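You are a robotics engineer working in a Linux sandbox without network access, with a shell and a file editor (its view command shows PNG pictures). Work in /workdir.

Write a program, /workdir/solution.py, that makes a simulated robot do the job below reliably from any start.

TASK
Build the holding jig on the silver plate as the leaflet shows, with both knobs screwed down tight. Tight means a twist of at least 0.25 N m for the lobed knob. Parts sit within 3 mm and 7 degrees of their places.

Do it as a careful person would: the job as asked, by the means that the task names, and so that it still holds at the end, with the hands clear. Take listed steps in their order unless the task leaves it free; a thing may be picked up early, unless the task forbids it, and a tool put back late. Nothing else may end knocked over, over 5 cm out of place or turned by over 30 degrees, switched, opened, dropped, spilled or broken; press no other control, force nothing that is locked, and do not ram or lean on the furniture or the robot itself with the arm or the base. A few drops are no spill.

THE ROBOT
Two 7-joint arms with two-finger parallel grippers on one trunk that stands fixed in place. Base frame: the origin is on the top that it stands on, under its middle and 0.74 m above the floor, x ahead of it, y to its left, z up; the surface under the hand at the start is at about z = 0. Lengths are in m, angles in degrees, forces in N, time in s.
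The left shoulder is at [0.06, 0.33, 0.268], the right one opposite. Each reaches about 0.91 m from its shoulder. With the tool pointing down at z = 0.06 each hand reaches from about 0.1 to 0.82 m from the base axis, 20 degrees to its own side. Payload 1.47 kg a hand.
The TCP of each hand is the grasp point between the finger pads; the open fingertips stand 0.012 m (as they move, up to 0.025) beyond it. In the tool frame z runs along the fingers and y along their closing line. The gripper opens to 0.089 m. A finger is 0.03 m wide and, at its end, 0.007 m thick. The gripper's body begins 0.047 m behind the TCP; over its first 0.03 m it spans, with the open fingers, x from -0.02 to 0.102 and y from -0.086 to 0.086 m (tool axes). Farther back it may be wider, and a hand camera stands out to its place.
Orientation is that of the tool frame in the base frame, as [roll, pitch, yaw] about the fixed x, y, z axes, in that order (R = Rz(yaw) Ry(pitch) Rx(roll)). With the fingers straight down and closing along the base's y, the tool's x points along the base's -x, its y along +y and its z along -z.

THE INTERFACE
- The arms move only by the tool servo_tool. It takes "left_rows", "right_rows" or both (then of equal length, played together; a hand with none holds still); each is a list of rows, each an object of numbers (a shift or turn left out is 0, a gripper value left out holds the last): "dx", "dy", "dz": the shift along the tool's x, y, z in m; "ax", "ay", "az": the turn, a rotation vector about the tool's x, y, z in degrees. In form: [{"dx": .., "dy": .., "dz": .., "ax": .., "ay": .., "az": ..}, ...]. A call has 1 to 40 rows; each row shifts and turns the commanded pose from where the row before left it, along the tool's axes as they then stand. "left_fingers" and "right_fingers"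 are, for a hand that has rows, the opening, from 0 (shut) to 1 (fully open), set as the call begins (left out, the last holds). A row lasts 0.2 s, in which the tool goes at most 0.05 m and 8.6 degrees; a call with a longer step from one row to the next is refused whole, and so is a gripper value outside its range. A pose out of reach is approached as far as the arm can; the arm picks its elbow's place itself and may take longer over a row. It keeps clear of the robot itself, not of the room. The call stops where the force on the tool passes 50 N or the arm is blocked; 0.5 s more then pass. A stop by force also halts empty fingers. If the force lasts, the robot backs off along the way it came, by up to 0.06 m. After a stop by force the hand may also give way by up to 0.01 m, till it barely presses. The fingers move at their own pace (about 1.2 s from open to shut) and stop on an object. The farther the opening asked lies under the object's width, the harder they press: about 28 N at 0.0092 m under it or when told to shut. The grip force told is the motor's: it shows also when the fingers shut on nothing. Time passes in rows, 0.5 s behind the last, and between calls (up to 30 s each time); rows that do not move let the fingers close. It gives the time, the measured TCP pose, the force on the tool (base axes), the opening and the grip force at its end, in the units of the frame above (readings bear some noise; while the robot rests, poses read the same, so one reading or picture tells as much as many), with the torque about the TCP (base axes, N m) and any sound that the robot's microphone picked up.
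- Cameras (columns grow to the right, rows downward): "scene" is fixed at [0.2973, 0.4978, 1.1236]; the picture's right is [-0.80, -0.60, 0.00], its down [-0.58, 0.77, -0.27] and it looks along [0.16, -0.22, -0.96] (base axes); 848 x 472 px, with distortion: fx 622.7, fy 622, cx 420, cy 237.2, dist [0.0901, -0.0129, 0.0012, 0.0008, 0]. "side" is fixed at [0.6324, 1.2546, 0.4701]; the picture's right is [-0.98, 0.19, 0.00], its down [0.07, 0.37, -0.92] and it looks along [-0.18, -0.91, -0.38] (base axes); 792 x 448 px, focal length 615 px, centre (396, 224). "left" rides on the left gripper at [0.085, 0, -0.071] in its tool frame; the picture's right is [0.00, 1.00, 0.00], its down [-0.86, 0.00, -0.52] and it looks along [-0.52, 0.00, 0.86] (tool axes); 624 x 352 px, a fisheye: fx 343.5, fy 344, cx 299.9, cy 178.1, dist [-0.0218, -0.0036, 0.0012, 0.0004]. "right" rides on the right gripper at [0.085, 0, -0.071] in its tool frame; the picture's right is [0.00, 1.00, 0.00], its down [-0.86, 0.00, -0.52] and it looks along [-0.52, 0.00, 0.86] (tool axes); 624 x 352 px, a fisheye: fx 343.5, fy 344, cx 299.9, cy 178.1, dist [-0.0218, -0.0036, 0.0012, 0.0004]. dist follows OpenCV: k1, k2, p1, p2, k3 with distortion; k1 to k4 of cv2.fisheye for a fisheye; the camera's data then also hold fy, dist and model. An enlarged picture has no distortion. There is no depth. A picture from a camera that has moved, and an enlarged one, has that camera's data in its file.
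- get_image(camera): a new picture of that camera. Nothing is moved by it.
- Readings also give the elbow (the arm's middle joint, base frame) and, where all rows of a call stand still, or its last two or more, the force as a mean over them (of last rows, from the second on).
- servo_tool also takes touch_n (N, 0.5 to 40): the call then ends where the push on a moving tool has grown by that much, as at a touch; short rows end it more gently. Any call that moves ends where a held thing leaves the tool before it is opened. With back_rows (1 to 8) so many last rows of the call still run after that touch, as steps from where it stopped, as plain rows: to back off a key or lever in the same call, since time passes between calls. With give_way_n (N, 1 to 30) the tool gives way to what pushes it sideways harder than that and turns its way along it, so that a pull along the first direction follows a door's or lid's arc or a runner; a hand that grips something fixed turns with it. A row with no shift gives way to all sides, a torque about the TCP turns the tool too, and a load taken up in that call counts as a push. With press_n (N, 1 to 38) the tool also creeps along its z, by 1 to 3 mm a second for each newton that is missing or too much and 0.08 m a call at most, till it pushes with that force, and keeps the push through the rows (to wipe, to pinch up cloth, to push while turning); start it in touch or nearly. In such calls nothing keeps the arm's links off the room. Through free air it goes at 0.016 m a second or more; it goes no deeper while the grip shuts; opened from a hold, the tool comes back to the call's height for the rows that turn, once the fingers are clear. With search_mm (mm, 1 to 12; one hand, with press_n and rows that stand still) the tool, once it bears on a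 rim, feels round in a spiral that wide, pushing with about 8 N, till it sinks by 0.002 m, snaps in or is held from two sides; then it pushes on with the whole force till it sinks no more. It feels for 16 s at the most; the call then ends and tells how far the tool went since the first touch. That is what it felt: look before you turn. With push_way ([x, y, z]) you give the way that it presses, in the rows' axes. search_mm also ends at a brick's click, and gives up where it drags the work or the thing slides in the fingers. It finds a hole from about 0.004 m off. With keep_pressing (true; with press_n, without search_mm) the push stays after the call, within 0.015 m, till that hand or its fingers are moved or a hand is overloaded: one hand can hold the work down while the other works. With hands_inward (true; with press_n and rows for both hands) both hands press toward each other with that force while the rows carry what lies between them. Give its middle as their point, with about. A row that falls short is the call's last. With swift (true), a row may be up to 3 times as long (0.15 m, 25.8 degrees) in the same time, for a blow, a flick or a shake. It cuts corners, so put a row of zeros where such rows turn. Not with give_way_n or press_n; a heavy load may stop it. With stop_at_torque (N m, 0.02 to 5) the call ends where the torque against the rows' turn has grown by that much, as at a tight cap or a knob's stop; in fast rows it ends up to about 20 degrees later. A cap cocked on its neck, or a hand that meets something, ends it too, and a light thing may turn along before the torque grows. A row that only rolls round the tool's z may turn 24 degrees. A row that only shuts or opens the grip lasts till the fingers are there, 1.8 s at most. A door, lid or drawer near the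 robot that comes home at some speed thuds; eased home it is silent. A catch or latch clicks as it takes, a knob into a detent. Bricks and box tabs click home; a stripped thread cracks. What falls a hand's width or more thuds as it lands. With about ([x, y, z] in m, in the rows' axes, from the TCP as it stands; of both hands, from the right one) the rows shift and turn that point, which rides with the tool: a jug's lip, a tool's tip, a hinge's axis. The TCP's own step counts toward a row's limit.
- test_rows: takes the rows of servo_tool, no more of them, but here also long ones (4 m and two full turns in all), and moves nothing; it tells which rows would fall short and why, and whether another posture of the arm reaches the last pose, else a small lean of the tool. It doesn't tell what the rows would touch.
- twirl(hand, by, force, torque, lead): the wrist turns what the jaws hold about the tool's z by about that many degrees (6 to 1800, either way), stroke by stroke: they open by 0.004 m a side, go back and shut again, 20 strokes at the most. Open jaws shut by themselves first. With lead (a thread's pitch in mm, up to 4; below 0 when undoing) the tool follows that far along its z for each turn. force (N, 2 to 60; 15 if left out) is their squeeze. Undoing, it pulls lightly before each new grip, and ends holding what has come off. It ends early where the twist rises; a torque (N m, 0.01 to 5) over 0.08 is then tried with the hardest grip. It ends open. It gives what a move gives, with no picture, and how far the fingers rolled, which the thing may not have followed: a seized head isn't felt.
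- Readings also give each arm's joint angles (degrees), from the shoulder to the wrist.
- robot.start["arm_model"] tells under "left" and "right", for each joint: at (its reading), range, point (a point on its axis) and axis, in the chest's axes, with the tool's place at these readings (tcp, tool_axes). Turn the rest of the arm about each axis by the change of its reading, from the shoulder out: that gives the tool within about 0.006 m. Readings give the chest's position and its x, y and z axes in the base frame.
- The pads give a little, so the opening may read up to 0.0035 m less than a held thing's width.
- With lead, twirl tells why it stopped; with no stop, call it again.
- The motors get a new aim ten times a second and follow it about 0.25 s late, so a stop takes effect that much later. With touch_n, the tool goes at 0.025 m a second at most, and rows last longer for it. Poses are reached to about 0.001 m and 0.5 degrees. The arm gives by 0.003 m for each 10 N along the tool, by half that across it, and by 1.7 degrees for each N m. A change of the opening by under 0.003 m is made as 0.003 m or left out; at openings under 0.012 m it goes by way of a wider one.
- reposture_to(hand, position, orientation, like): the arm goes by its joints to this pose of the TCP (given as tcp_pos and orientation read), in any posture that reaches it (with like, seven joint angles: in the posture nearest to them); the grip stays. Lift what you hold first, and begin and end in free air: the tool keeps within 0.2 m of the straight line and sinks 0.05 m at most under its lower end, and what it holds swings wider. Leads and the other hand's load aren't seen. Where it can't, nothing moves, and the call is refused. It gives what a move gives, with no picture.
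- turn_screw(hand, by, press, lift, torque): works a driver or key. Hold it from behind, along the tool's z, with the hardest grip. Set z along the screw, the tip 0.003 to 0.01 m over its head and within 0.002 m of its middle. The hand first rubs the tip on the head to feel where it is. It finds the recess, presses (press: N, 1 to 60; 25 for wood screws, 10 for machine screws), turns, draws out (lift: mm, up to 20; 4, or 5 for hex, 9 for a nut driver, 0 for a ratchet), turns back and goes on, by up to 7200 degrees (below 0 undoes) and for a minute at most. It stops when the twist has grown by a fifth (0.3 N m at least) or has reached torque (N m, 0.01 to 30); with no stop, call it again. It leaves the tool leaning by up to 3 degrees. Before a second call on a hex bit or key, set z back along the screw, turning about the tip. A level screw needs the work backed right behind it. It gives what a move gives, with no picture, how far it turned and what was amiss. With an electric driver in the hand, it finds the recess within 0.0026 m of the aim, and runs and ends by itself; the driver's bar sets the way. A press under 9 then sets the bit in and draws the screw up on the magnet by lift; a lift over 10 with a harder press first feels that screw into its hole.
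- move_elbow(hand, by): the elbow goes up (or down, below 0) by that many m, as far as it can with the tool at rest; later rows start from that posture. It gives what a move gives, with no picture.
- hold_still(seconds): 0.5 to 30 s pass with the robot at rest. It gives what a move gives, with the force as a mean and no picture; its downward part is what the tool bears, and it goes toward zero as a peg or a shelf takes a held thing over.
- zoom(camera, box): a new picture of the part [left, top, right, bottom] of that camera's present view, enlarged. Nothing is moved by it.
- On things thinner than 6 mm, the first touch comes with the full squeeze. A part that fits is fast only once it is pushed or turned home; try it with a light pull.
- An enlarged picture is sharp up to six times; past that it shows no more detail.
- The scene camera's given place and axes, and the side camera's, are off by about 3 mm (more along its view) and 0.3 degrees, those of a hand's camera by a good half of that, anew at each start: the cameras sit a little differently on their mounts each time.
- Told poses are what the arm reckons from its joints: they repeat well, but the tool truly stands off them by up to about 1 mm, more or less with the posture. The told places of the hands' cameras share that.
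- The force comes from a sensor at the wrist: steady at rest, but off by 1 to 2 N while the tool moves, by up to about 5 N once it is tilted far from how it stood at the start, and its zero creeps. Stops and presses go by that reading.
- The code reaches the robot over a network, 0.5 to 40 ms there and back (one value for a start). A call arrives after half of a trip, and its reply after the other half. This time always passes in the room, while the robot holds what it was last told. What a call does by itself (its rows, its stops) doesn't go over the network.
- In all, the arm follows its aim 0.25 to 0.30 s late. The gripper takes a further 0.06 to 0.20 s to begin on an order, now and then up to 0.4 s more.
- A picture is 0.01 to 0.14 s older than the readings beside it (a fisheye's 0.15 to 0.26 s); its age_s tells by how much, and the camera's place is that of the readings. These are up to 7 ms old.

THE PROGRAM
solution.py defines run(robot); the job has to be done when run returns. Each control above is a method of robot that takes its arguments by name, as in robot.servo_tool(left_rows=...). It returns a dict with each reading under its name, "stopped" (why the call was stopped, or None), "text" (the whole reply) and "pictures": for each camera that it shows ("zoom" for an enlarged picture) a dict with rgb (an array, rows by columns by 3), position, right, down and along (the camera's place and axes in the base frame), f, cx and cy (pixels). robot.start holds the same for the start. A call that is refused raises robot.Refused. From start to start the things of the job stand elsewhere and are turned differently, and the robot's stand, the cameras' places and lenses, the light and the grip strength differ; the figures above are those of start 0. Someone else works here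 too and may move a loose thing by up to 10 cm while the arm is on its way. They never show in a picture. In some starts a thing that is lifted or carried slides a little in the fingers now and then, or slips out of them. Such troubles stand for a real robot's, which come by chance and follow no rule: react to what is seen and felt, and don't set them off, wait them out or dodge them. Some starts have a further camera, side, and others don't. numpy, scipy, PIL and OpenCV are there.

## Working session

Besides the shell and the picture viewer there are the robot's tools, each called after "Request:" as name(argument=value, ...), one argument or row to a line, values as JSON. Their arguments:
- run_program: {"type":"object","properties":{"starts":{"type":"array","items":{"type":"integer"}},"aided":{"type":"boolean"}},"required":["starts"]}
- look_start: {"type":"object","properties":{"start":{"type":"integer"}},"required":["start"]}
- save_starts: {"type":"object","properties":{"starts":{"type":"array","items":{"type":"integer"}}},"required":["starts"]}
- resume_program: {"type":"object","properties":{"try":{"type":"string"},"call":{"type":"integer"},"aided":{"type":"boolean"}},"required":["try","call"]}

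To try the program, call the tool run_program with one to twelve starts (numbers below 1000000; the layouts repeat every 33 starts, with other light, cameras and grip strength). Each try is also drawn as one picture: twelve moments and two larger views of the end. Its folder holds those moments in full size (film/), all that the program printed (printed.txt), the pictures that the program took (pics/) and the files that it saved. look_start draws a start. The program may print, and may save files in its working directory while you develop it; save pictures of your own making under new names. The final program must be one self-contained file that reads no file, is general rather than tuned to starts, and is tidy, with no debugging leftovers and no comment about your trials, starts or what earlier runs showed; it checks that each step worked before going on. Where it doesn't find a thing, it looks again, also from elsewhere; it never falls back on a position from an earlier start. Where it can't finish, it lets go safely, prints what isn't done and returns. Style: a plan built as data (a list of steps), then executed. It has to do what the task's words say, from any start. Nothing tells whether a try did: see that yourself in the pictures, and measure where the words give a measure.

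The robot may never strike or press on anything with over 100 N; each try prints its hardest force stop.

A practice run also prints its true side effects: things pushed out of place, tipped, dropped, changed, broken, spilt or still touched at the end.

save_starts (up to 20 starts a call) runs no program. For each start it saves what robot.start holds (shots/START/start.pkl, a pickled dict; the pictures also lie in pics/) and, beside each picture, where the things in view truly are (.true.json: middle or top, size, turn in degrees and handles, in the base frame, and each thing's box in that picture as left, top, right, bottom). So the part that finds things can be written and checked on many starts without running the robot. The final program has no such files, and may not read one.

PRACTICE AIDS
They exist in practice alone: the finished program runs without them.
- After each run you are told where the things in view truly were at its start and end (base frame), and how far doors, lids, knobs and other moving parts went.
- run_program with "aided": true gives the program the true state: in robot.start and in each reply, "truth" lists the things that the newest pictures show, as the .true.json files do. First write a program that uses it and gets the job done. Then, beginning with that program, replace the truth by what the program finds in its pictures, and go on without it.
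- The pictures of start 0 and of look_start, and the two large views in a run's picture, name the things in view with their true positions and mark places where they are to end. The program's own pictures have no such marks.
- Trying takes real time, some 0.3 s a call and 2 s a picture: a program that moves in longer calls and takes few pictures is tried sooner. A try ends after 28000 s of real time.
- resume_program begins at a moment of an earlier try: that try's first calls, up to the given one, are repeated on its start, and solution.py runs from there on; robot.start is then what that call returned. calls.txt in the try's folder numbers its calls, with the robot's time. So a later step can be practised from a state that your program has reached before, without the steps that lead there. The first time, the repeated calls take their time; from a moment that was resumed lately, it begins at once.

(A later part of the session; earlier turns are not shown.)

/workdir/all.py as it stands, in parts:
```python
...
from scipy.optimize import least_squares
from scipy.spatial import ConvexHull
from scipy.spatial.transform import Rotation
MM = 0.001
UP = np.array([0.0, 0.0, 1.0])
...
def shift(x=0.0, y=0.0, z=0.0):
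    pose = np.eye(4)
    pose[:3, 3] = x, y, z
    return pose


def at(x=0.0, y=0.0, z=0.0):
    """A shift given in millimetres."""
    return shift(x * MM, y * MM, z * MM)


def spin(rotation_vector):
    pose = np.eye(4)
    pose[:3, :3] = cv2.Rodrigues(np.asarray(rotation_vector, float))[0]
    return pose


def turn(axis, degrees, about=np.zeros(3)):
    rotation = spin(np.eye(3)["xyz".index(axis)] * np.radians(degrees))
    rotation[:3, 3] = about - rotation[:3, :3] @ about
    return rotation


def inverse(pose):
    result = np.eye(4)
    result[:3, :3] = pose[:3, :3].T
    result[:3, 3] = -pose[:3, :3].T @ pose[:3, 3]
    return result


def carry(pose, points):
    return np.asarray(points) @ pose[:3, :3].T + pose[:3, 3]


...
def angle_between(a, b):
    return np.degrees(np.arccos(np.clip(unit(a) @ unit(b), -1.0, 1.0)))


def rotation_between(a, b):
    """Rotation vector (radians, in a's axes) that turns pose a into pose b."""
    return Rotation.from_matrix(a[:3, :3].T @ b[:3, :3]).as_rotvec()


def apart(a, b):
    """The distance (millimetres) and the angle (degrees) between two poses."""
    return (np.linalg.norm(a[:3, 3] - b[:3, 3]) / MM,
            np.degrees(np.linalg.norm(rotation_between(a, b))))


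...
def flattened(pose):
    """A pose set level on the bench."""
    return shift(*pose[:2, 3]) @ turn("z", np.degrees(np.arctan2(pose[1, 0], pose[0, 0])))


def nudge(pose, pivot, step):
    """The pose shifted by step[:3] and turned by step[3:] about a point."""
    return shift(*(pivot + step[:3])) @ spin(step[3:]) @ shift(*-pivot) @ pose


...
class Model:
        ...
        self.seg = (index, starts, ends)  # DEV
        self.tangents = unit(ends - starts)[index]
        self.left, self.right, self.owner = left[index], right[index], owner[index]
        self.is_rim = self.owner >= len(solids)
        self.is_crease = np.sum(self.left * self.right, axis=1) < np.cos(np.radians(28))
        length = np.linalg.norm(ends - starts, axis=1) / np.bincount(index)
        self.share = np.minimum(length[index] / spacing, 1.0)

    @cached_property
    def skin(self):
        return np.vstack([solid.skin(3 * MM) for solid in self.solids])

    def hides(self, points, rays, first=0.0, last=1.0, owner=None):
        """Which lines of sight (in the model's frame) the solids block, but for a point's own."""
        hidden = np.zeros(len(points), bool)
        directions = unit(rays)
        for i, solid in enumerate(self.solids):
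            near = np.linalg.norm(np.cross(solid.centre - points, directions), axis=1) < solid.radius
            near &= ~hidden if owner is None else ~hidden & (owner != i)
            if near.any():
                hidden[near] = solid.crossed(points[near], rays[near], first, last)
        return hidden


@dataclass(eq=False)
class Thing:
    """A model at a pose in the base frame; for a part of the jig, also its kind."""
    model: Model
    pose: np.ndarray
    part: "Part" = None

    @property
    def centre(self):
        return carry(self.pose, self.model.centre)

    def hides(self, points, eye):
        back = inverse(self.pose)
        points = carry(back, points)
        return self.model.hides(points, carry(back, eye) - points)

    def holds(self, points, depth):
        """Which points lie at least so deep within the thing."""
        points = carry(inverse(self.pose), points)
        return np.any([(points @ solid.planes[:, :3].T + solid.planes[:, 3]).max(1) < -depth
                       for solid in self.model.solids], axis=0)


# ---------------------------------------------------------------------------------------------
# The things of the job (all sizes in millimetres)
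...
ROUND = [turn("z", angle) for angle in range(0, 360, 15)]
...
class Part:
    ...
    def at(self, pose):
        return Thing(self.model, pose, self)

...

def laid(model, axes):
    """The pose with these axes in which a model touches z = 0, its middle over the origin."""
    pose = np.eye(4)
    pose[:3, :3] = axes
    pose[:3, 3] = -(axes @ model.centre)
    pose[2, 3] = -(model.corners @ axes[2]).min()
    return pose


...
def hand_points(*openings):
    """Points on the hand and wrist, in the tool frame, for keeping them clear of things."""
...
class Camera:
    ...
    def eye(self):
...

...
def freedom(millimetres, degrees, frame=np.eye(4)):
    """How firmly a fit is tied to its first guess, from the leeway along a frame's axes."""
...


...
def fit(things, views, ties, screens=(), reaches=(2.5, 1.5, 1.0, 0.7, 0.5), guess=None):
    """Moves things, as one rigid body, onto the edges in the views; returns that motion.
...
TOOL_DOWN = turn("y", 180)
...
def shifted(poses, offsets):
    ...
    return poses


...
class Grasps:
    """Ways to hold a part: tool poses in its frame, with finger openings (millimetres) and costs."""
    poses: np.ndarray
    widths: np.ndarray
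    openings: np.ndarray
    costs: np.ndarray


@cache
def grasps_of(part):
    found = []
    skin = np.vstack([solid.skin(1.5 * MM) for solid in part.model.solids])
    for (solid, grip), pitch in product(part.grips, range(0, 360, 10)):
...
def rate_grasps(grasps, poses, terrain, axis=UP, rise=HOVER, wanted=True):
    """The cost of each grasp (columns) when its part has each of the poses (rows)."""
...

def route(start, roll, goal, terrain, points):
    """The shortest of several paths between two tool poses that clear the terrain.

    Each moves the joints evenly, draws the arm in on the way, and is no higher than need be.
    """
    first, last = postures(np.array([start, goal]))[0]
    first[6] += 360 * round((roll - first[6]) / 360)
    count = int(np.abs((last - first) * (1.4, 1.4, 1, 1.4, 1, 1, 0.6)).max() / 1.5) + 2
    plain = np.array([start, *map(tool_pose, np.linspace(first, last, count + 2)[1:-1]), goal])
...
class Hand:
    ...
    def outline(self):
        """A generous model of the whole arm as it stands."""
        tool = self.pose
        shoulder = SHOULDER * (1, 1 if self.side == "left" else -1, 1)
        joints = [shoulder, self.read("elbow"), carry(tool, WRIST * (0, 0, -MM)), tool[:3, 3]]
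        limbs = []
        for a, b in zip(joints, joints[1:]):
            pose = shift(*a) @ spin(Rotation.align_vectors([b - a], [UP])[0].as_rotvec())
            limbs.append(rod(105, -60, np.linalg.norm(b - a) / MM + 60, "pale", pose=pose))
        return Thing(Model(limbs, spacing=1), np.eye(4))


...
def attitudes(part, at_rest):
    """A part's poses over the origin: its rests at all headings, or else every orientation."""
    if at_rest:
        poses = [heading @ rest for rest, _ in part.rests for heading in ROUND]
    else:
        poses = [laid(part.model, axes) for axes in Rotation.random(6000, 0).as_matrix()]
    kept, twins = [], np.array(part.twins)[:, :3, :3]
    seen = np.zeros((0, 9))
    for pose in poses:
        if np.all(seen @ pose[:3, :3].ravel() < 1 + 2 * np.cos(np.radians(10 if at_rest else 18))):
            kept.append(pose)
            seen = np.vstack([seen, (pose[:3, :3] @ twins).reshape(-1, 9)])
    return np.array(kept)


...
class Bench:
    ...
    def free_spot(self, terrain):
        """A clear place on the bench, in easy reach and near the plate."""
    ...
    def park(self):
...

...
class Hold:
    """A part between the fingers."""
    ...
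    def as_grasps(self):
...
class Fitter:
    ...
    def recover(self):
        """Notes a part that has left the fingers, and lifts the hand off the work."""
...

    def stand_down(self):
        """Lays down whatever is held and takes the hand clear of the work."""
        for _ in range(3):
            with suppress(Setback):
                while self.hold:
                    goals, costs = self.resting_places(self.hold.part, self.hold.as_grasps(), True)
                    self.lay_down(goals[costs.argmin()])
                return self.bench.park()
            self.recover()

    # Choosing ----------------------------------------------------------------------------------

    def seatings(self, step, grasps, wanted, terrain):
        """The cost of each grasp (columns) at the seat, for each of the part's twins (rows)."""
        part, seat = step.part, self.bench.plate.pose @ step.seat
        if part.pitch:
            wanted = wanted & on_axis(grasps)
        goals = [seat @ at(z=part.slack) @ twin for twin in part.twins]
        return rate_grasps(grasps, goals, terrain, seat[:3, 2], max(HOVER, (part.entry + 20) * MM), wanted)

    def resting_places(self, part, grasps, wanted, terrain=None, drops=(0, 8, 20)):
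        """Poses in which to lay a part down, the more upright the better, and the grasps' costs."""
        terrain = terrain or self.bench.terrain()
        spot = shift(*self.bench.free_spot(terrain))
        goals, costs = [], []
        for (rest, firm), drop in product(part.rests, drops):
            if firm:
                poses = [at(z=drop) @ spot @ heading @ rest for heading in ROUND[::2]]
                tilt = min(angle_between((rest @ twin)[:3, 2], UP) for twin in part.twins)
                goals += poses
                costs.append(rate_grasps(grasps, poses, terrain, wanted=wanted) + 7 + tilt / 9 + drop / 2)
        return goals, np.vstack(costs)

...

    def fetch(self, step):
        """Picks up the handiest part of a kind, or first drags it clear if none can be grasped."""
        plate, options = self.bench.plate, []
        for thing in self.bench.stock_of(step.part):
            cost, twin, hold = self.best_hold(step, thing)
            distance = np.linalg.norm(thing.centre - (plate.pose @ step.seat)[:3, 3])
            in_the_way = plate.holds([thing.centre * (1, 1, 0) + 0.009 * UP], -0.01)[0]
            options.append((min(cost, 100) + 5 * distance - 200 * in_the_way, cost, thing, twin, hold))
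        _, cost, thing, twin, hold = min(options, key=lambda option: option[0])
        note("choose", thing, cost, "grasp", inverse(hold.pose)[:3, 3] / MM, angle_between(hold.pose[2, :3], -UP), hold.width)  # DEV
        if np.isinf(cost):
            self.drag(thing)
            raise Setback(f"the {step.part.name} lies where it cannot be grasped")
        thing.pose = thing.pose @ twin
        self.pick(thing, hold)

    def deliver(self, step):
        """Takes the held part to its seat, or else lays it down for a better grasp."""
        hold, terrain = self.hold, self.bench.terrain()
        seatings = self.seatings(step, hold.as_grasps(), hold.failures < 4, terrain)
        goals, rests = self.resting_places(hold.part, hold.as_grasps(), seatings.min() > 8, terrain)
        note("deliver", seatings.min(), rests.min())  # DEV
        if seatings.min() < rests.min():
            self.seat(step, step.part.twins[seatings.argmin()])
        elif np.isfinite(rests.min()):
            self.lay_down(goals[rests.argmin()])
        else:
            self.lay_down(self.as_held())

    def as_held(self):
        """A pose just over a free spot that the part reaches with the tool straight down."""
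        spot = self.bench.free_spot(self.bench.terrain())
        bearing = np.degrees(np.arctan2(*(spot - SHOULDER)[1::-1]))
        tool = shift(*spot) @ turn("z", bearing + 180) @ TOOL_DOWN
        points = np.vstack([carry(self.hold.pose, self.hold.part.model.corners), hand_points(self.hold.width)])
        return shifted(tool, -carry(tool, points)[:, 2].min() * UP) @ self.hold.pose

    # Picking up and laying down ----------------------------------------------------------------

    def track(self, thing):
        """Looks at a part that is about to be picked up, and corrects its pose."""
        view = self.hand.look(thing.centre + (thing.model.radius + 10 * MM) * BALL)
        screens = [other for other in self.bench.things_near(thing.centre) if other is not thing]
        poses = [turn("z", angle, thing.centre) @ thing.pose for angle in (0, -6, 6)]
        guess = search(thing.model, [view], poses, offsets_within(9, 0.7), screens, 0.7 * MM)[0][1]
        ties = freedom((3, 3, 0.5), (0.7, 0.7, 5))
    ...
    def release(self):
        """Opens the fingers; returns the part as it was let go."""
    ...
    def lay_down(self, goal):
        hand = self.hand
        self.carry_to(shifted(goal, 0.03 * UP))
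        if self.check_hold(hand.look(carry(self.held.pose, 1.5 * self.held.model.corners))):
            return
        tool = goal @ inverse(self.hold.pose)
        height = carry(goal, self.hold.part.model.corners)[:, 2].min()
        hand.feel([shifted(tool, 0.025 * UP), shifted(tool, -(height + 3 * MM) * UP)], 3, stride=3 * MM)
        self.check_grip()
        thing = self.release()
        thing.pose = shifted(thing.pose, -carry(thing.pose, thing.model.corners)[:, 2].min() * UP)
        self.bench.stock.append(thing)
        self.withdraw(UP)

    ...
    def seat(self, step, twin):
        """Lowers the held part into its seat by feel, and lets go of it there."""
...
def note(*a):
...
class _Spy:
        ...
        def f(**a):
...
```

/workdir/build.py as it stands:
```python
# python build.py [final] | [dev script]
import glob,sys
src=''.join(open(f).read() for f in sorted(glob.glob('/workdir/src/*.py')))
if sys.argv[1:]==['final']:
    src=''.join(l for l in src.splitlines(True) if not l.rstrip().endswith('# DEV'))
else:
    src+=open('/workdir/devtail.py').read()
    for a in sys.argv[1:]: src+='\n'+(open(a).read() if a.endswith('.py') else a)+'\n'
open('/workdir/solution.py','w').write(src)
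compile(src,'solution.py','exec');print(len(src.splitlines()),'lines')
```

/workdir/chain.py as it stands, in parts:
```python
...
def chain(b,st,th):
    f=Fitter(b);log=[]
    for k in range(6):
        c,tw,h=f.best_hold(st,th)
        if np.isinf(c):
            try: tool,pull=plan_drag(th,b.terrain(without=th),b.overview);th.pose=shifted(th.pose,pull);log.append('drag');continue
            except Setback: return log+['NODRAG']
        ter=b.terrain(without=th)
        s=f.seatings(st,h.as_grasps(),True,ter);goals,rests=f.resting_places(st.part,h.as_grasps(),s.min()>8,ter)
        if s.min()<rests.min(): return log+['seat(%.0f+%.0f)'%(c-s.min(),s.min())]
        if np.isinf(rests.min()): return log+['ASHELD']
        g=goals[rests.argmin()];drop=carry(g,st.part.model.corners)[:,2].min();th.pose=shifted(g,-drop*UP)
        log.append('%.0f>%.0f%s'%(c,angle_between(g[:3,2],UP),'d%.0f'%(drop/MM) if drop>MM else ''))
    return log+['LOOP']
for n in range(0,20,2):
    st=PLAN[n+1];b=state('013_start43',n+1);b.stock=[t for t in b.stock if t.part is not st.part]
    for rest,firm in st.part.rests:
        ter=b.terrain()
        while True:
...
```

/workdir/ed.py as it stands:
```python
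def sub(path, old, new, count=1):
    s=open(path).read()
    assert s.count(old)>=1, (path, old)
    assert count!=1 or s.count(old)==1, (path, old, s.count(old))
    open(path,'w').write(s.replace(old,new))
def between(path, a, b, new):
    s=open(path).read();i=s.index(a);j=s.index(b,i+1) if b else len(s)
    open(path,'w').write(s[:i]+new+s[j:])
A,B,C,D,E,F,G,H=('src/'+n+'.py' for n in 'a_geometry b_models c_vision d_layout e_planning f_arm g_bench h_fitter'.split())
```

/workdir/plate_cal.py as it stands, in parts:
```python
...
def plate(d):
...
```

```bash
cd /workdir && python - <<'EOF'
from ed import *
sub(A,'from scipy.spatial import ConvexHull','from scipy.spatial import ConvexHull, KDTree')
between(B,'    @cached_property\n    def rests(self):','def laid(','''    @cached_property
    def hull(self):
        """The corners on which it can lie, measured from its centre of mass."""
        return self.model.corners[ConvexHull(self.model.corners).vertices] - self.centre_of_mass

    @cached_property
    def rests(self):
        """The ways it can lie on a level surface: for each, the upward direction in every twin."""
        planes = np.unique(ConvexHull(self.hull).equations.round(5), axis=0)
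        rests = []
        for plane in planes[np.argsort(-planes[:, 3])]:
            up = -plane[:3]
            stands = (planes[:, :3] @ (up * plane[3]) + planes[:, 3]).max() < 0.05 * MM
            if stands and all(angle_between(others, up).min() > 12 for others in rests):
                rests.append(np.array(self.twins)[:, :3, :3] @ up)
        return np.array(rests)

    @cached_property
    def basins(self):
        """Upward directions all round, and the rest into which it topples from each."""
        count = np.arange(4000) + 0.5
        z, longitude = count / 2000 - 1, count * np.pi * (1 + 5 ** 0.5)
        tree = KDTree(np.c_[np.c_[np.cos(longitude), np.sin(longitude)] * np.sqrt(1 - z * z)[:, None], z])
        near = tree.query(tree.data, 12)[1]
        lower = near[range(len(near)), (tree.data @ self.hull.T).min(1)[near].argmax(1)]
        for _ in range(8):
            lower = lower[lower]
        return tree, (self.rests @ tree.data[lower].T).max(1).argmax(0)

    def topple(self, ups):
        """The rests into which it settles from upward directions, and what then points up."""
        tree, rests = self.basins
        rests = rests[tree.query(ups)[1]]
        twins = np.einsum("...ti,...i->...t", self.rests[rests], ups).argmax(-1)
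        return rests, self.rests[rests, twins]

    def settled(self, pose):
        """The pose in which it comes to lie when it is let go just over the bench."""
        up = pose[:3, :3] @ self.topple(pose[2, :3])[1]
        corners = carry(pose, self.model.corners)
        pose = nudge(pose, corners[corners[:, 2].argmin()], np.r_[0, 0, 0, rotation_onto(up, UP)])
        return shift(z=-carry(pose, self.model.corners)[:, 2].min()) @ pose


''')
sub(A,'def rotation_between(a, b):','''def rotation_onto(a, b):
    """The least rotation vector (radians) that turns direction a into direction b."""
    return Rotation.align_vectors([b], [a])[0].as_rotvec()


def rotation_between(a, b):''')
sub(F,'spin(Rotation.align_vectors([b - a], [UP])[0].as_rotvec())','spin(rotation_onto(UP, b - a))')
sub(G,'''        poses = [heading @ rest for rest, _ in part.rests for heading in ROUND]
''','''        rests = [laid(part.model, spin(rotation_onto(ups[0], UP))[:3, :3]) for ups in part.rests]
        poses = [heading @ rest for rest in rests for heading in ROUND]
''')
sub(E,'''    costs: np.ndarray


@cache''','''    costs: np.ndarray

    def __getitem__(self, index):
        return Grasps(*(column[index] for column in vars(self).values()))


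@cache''')
sub(E,'def route(','''LEANS = np.arange(-45, 61, 5)
LEANING = np.array([turn("y", lean) @ TOOL_DOWN for lean in LEANS])


def layings(part, grasps):
    """What comes of setting a part on an open bench, for each grasp (rows) and lean (columns).

    Gives the rest into which it settles, by how many degrees it topples, and how far it falls.
    """
    ups = (grasps.poses[:, :3, :3] @ LEANING[:, 2, :3].T).transpose(0, 2, 1)
    rests, settled = part.topple(ups)
    topples = np.degrees(np.arccos(np.clip(np.sum(ups * settled, axis=-1), -1, 1)))
    room = np.einsum("gli,gi->gl", ups, grasps.poses[:, :3, 3] - part.centre_of_mass)
    room -= np.column_stack([(ups[:, i] @ part.hull.T).min(1) for i in range(len(LEANS))])
    for width, opening in set(zip(grasps.widths, grasps.openings)):
        lowest = (hand_points(int(width), int(opening)) @ LEANING[:, 2, :3].T).min(0)
        room[(grasps.widths == width) & (grasps.openings == opening)] += lowest
    return rests, topples, np.maximum(2.5 * MM - room, 0)


def laying_cost(topples, falls):
    return 7 + topples / 4 + falls / (1.5 * MM)


def regrasping(part, seat_costs):
    """The least cost of getting a part to its seat, by way of the bench as often as need be.

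    Gives that cost once it is held with each grasp, and for taking it from each rest with each.
    """
    grasps = grasps_of(part)
    rests, topples, falls = layings(part, grasps)
    leaning = (LEANS / 32) ** 2
    picks = np.where((topples < 6) & (falls == 0), leaning + grasps.costs[:, None], 100)
    picks = np.array([np.where(rests == rest, picks, 100).min(1) for rest in range(len(part.rests))])
    onward = np.minimum(seat_costs, np.full(len(rests), 100))
    for _ in range(4):
        later = (picks + onward).min(1)[rests]
        onward = np.minimum(onward, (laying_cost(topples, falls) + leaning + later).min(1))
    return onward, picks + onward


def plan_laying(part, grasp, prospects, spot, terrain):
    """The best pose in which to let go of a part at a free spot, and what all will then cost."""
    rests, topples, falls = (table[0] for table in layings(part, grasp))
    costs, options = laying_cost(topples, falls), []
    for i in np.argsort(costs + (LEANS / 32) ** 2 + prospects.min(1)[rests])[:8]:
        pose = laid(part.model, (LEANING[i] @ inverse(grasp.poses[0]))[:3, :3])
        places = shift(*spot) @ np.array(ROUND[::2])
        goals = places @ shift(z=falls[i]) @ pose
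        best = np.argsort(prospects[rests[i]])[:30]
        lying = (places @ part.settled(pose))[:, None] @ np.array(part.twins)
        later = rate_grasps(grasps_of(part)[best], lying.reshape(-1, 4, 4), terrain)
        later = (later + prospects[rests[i], best]).reshape(len(goals), -1).min(1)
        totals = rate_grasps(grasp, goals, terrain)[:, 0] + costs[i] + np.minimum(later, 150)
        options.append((totals.min(), goals[totals.argmin()]))
    return min(options, key=lambda option: option[0])


def route(''')
between(H,'    def stand_down(self):','    # Choosing','''    def stand_down(self):
        """Lays down whatever is held and takes the hand clear of the work."""
        for _ in range(6):
            with suppress(Setback):
                if not self.hold:
                    return self.bench.park()
                self.lay_down(self.laying(0, self.bench.terrain())[1])
            self.recover()

''')
between(H,'    def resting_places(self','    def fetch(self','''    def laying(self, seat_costs, terrain):
        """The cost of going by way of the bench, and the pose in which to let go of the part."""
        part, spot = self.hold.part, self.bench.free_spot(terrain)
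        return plan_laying(part, self.hold.as_grasps(), regrasping(part, seat_costs)[1], spot, terrain)

    def best_hold(self, step, thing):
        """The hold on a part that promises the easiest passage to the seat: cost, twin and hold."""
        part, grasps, terrain = thing.part, grasps_of(thing.part), self.bench.terrain(without=thing)
        picks = rate_grasps(grasps, [thing.pose @ twin for twin in part.twins], terrain)
        holding = grasps.costs + picks.min(0)
        costs = holding + self.seatings(step, grasps, np.isfinite(holding), terrain).min(0)
        if costs.min() > holding.min() + 10:
            costs = holding + regrasping(part, self.seatings(step, grasps, True, terrain).min(0))[0]
        best = costs.argmin()
        hold = Hold(part, inverse(grasps.poses[best]), grasps.widths[best], grasps.openings[best])
        return costs[best], part.twins[picks[:, best].argmin()], hold

''')
between(H,'    def deliver(self, step):','    # Picking up and laying','''    def deliver(self, step):
        """Takes the held part to its seat, or else lays it down for a better grasp."""
        hold, terrain = self.hold, self.bench.terrain()
        direct = self.seatings(step, hold.as_grasps(), hold.failures < 4, terrain)
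        if direct.min() > 10:
            seat_costs = self.seatings(step, grasps_of(hold.part), True, terrain).min(0)
            cost, goal = self.laying(seat_costs, terrain)
            note("deliver", direct.min(), cost, hold.part.at(goal))  # DEV
            if cost <= direct.min():
                return self.lay_down(goal)
        self.seat(step, step.part.twins[direct.argmin()])

''')
sub(H,'''        thing = self.release()
        thing.pose = shifted(thing.pose, -carry(thing.pose, thing.model.corners)[:, 2].min() * UP)
        self.bench.stock.append(thing)
''','''        loose = self.release()
        thing = loose.part.at(loose.part.settled(loose.pose))
        distance, angle = apart(thing.pose, loose.pose)
        note("laid", thing, distance, angle)  # DEV
        if distance < 6 and angle < 10:
            self.bench.stock.append(thing)
        else:
            self.bench.lost = thing
''')
sub(H,'min(cost, 100) + 5 * distance - 200 * in_the_way','min(cost, 150) + 5 * distance - 200 * in_the_way')
sub('chain.py','''        s=f.seatings(st,h.as_grasps(),True,ter);goals,rests=f.resting_places(st.part,h.as_grasps(),s.min()>8,ter)
        if s.min()<rests.min(): return log+['seat(%.0f+%.0f)'%(c-s.min(),s.min())]
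        if np.isinf(rests.min()): return log+['ASHELD']
        g=goals[rests.argmin()];drop=carry(g,st.part.model.corners)[:,2].min();th.pose=shifted(g,-drop*UP)
        log.append('%.0f>%.0f%s'%(c,angle_between(g[:3,2],UP),'d%.0f'%(drop/MM) if drop>MM else ''))
''','''        s=f.seatings(st,h.as_grasps(),True,ter);f.hold=h
        cost,g=f.laying(f.seatings(st,grasps_of(st.part),True,ter).min(0),ter) if s.min()>10 else (99,None)
        if s.min()<cost: return log+['seat(%.0f+%.0f)'%(c-s.min(),s.min())]
        if np.isinf(cost): return log+['NOLAY']
        drop=carry(g,st.part.model.corners)[:,2].min();th.pose=st.part.settled(g)
        log.append('%.0f>%.0f%s%s'%(c,angle_between(th.pose[:3,2],UP),'d%.0f'%(drop/MM) if drop>MM else '','t%.0f'%apart(g,th.pose)[1] if apart(g,th.pose)[1]>5 else ''))
''')
sub('chain.py','    for rest,firm in st.part.rests:\n','    for ups in st.part.rests:\n        rest=laid(st.part.model,spin(rotation_onto(ups[0],UP))[:3,:3])\n')
EOF
(time python chain.py 1 > c1.txt 2>&1) 2>&1 | grep real & python chain.py 2 > c2.txt 2>&1; wait; paste -d'|' <(cut -c1-100 c1.txt | sed 's/ y[-0-9.]*//') <(sed 's/^[^[]*//;s/ y[-0-9.]*//' c2.txt | cut -c1-100)
```

```text
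real	0m54.096s
stop post[366.1 62.5 7.5 t90.0] drag 27>90t6 seat(12+2)|[506.6 573.8 7.5 t90.0] seat(12+2)
stop post[716.8 563.6 59.2 t180.0] 27>90t16 seat(12+2)|[267.6 -36.1 36.9 t180.0] 28>90t11 seat(12+2)
stop post[696.1 569.9 59.2 t0.0] seat(4+0)|[207.7 157.6 59.2 t0.0] seat(4+0)
riser block[243.9 130.5 42.9 t180.0] 27>90 seat(7+3)|[251.7 128.5 42.9 t180.0] 28>180 21>90 seat(7+3)
riser block[419.0 263.9 36.0 t90.0] drag 21>90 seat(12+4)|[776.3 447.4 18.0 t90.0] 25>90 seat(12+4)
riser block[783.0 492.3 18.0 t90.0] drag drag 19>90 seat(9+1)|[679.4 380.4 18.0 t90.0] 19>90 seat(6+4)
riser block[417.6 482.6 17.9 t33.7] seat(4+1)|[338.8 -4.2 17.9 t33.7] seat(5+3)
riser block[664.3 320.5 20.5 t0.0] seat(4+1)|[235.3 152.5 42.9 t0.0] seat(4+1)
load cell[220.3 80.8 37.4 t148.3] 33>90t15 seat(9+2)|[380.3 -10.5 15.0 t148.3] 28>90t5 seat(9+2)
load cell[227.6 72.4 37.9 t180.0] 25>90t5 seat(9+2)|[213.1 175.7 37.9 t180.0] 24>90 seat(9+2)
load cell[373.0 18.4 14.6 t41.0] seat(9+3)|[562.4 591.2 14.6 t41.0] seat(10+0)
load cell[329.9 240.3 15.9 t90.0] drag drag seat(9+5)|[649.0 566.7 38.3 t90.0] 26>41 seat(4+0)
load cell[267.9 276.2 15.5 t0.0] seat(7+1)|[231.5 181.0 37.9 t0.0] seat(5+0)
rest pad[747.6 310.6 6.5 t180.0] 41>180 24>90t5 seat(5+3)|[624.5 462.2 28.9 t180.0] 24>90t5 seat(5+3)
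rest pad[573.9 298.9 6.5 t0.0] seat(4+0)|[406.5 443.5 6.5 t0.0] seat(5+0)
rest pad[687.6 596.8 42.3 t90.0] 18>90 seat(5+3)|[594.4 504.1 42.3 t90.0] seat(7+4)
probe holder[614.8 533.1 39.1 t110.0] 30>31 seat(3+0)|[286.0 269.2 16.7 t110.0] 23>31 seat(3+0)
probe holder[629.6 339.6 17.2 t95.1] 33>31t36 seat(4+0)|[605.2 258.7 17.2 t95.1] drag 29>31t39 seat(3+1)
probe holder[625.6 456.2 39.6 t95.1] 23>31t15 seat(3+1)|[597.7 480.9 39.6 t95.1] seat(13+7)
probe holder[258.6 213.5 41.1 t92.0] 19>34 seat(3+0)|[382.6 296.5 36.7 t92.0] 28>34t6 seat(3+0)
probe holder[392.1 435.5 21.9 t160.0] 23>92 seat(8+3)|[524.3 426.6 39.9 t160.0] 25>92t8 seat(8+3)
probe holder[415.8 329.7 40.8 t30.6] seat(11+1)|[287.6 348.7 22.8 t30.6] seat(4+1)
probe holder[421.1 343.7 41.3 t33.9] seat(4+1)|[578.8 250.0 23.3 t33.9] seat(4+2)
probe holder[485.4 157.6 27.7 t37.6] drag 31>31t39 seat(3+1)|[336.3 56.1 27.7 t37.6] seat(14+6)
probe holder[461.7 514.9 27.7 t37.6] seat(13+5)|[366.3 416.3 27.7 t37.6] seat(16+1)
touch probe[459.6 141.3 9.0 t90.0] 27>90t6 seat(8+3)|[381.2 13.7 9.0 t90.0] 30>90t6 seat(8+3)
touch probe[400.2 173.1 37.0 t0.0] seat(3+0)|[421.9 446.0 37.0 t0.0] seat(3+0)
touch probe[526.0 387.2 55.0 t180.0] 30>90t11 seat(8+3)|[510.3 159.6 37.0 t180.0] 27>90t11 seat(8+3)
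clamp tower[790.5 313.9 15.0 t90.0] drag 32>90 seat(10+6)|[513.4 204.8 15.0 t90.0] 25>90 seat(10+6)
clamp tower[695.1 381.4 15.0 t90.0] 20>90 seat(9+4)|[414.7 88.4 15.0 t90.0] 22>90 seat(8+4)
clamp tower[282.4 273.8 18.0 t90.0] 23>90 seat(11+1)|[503.3 563.3 18.0 t90.0] 19>90 seat(11+1)
clamp tower[343.0 397.0 18.0 t90.0] 20>90 seat(7+3)|[242.4 302.7 18.0 t90.0] 20>23 seat(4+1)
clamp tower[622.9 331.7 39.2 t23.4] seat(4+1)|[644.9 312.7 39.2 t23.4] seat(4+1)
clamp tower[629.2 293.7 40.9 t160.9] 22>90 seat(7+3)|[762.3 449.2 40.9 t160.9] 27>161 20>90 seat(9+2)
clamp arm[365.1 -13.1 9.0 t180.0] 25>90 seat(6+5)|[216.9 137.1 31.4 t180.0] 25>90 seat(10+1)
clamp arm[682.5 407.7 8.9 t90.0] 29>51t14 seat(6+2)|[356.6 299.2 26.9 t90.0] 31>90 seat(15+4)
clamp arm[476.8 509.3 8.9 t90.0] 25>51 seat(6+2)|[700.1 625.5 31.3 t90.0] seat(14+2)
clamp arm[279.1 210.2 28.9 t5.9] seat(5+1)|[352.4 14.4 6.5 t5.9] seat(5+1)
clamp arm[695.6 395.1 8.8 t51.5] seat(11+2)|[557.4 589.3 8.8 t51.5] seat(11+6)
clamp arm[293.2 258.9 8.8 t51.5] seat(14+3)|[390.4 -37.9 8.8 t51.5] 20>51 seat(6+1)
clamp arm[697.0 412.3 34.4 t90.0] seat(7+4)|[327.5 358.7 34.3 t90.0] 20>90 seat(6+5)
clamp arm[336.8 89.7 34.4 t90.0] 18>90 seat(10+1)|[477.2 216.3 34.4 t90.0] 19>6t29 seat(4+1)
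brass washer[397.8 314.8 21.0 t0.0] NODRAG|[351.6 382.5 3.0 t0.0] seat(13+1)
brass washer[291.0 21.7 11.4 t90.0] drag seat(10+6)|[286.1 247.4 11.4 t90.0] 29>90t6 seat(10+4)
lobed knob[520.3 555.0 10.9 t180.0] 40>90t20 17>0d3t10 seat(2+0)|[561.8 296.0 10.9 t180.0] 48>180 35>90t10 17>0d3t10 seat(2+0)
lobed knob[543.4 268.7 10.8 t0.0] seat(4+0)|[279.7 302.8 10.8 t0.0] 14>0 seat(2+0)
lobed knob[457.8 113.6 13.5 t52.6] drag 20>0t5 seat(2+0)|[523.0 428.2 31.5 t52.6] seat(15+0)
lobed knob[729.2 439.8 13.7 t48.4] drag seat(14+0)|[619.1 646.0 13.7 t48.4] seat(18+0)
lobed knob[611.4 258.1 13.7 t48.4] drag seat(14+0)|[400.9 52.8 13.7 t48.4] drag 14>0 seat(2+0)
lobed knob[565.7 591.5 17.1 t90.0] drag 18>53 seat(8+0)|[499.5 317.4 35.1 t90.0] drag 19>53 seat(9+0)
```

```bash
cd /workdir && python - <<'EOF'
from ed import *
between(H,'        motion = fit(bench.jig, [view]','        return view, [Thing(other','''        for _ in range(3):
            motion = fit(bench.jig, [view], freedom((1.5, 1.5, 0.5), (0.1, 0.1, 0.4)), [thing],
                         (3, 2, 1.5, 1, 0.7, 0.5))
            note("sight", (carry(motion, place) - place) / MM)  # DEV
            if np.linalg.norm(carry(motion, place) - place) < 1.8 * MM:
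                break
            bench.plate.pose, motion = flattened(motion @ bench.plate.pose), np.eye(4)
''')
EOF
python lint.py | grep -v "unused local"; python build.py
```

```text
62 long lines 
2263 lines
```

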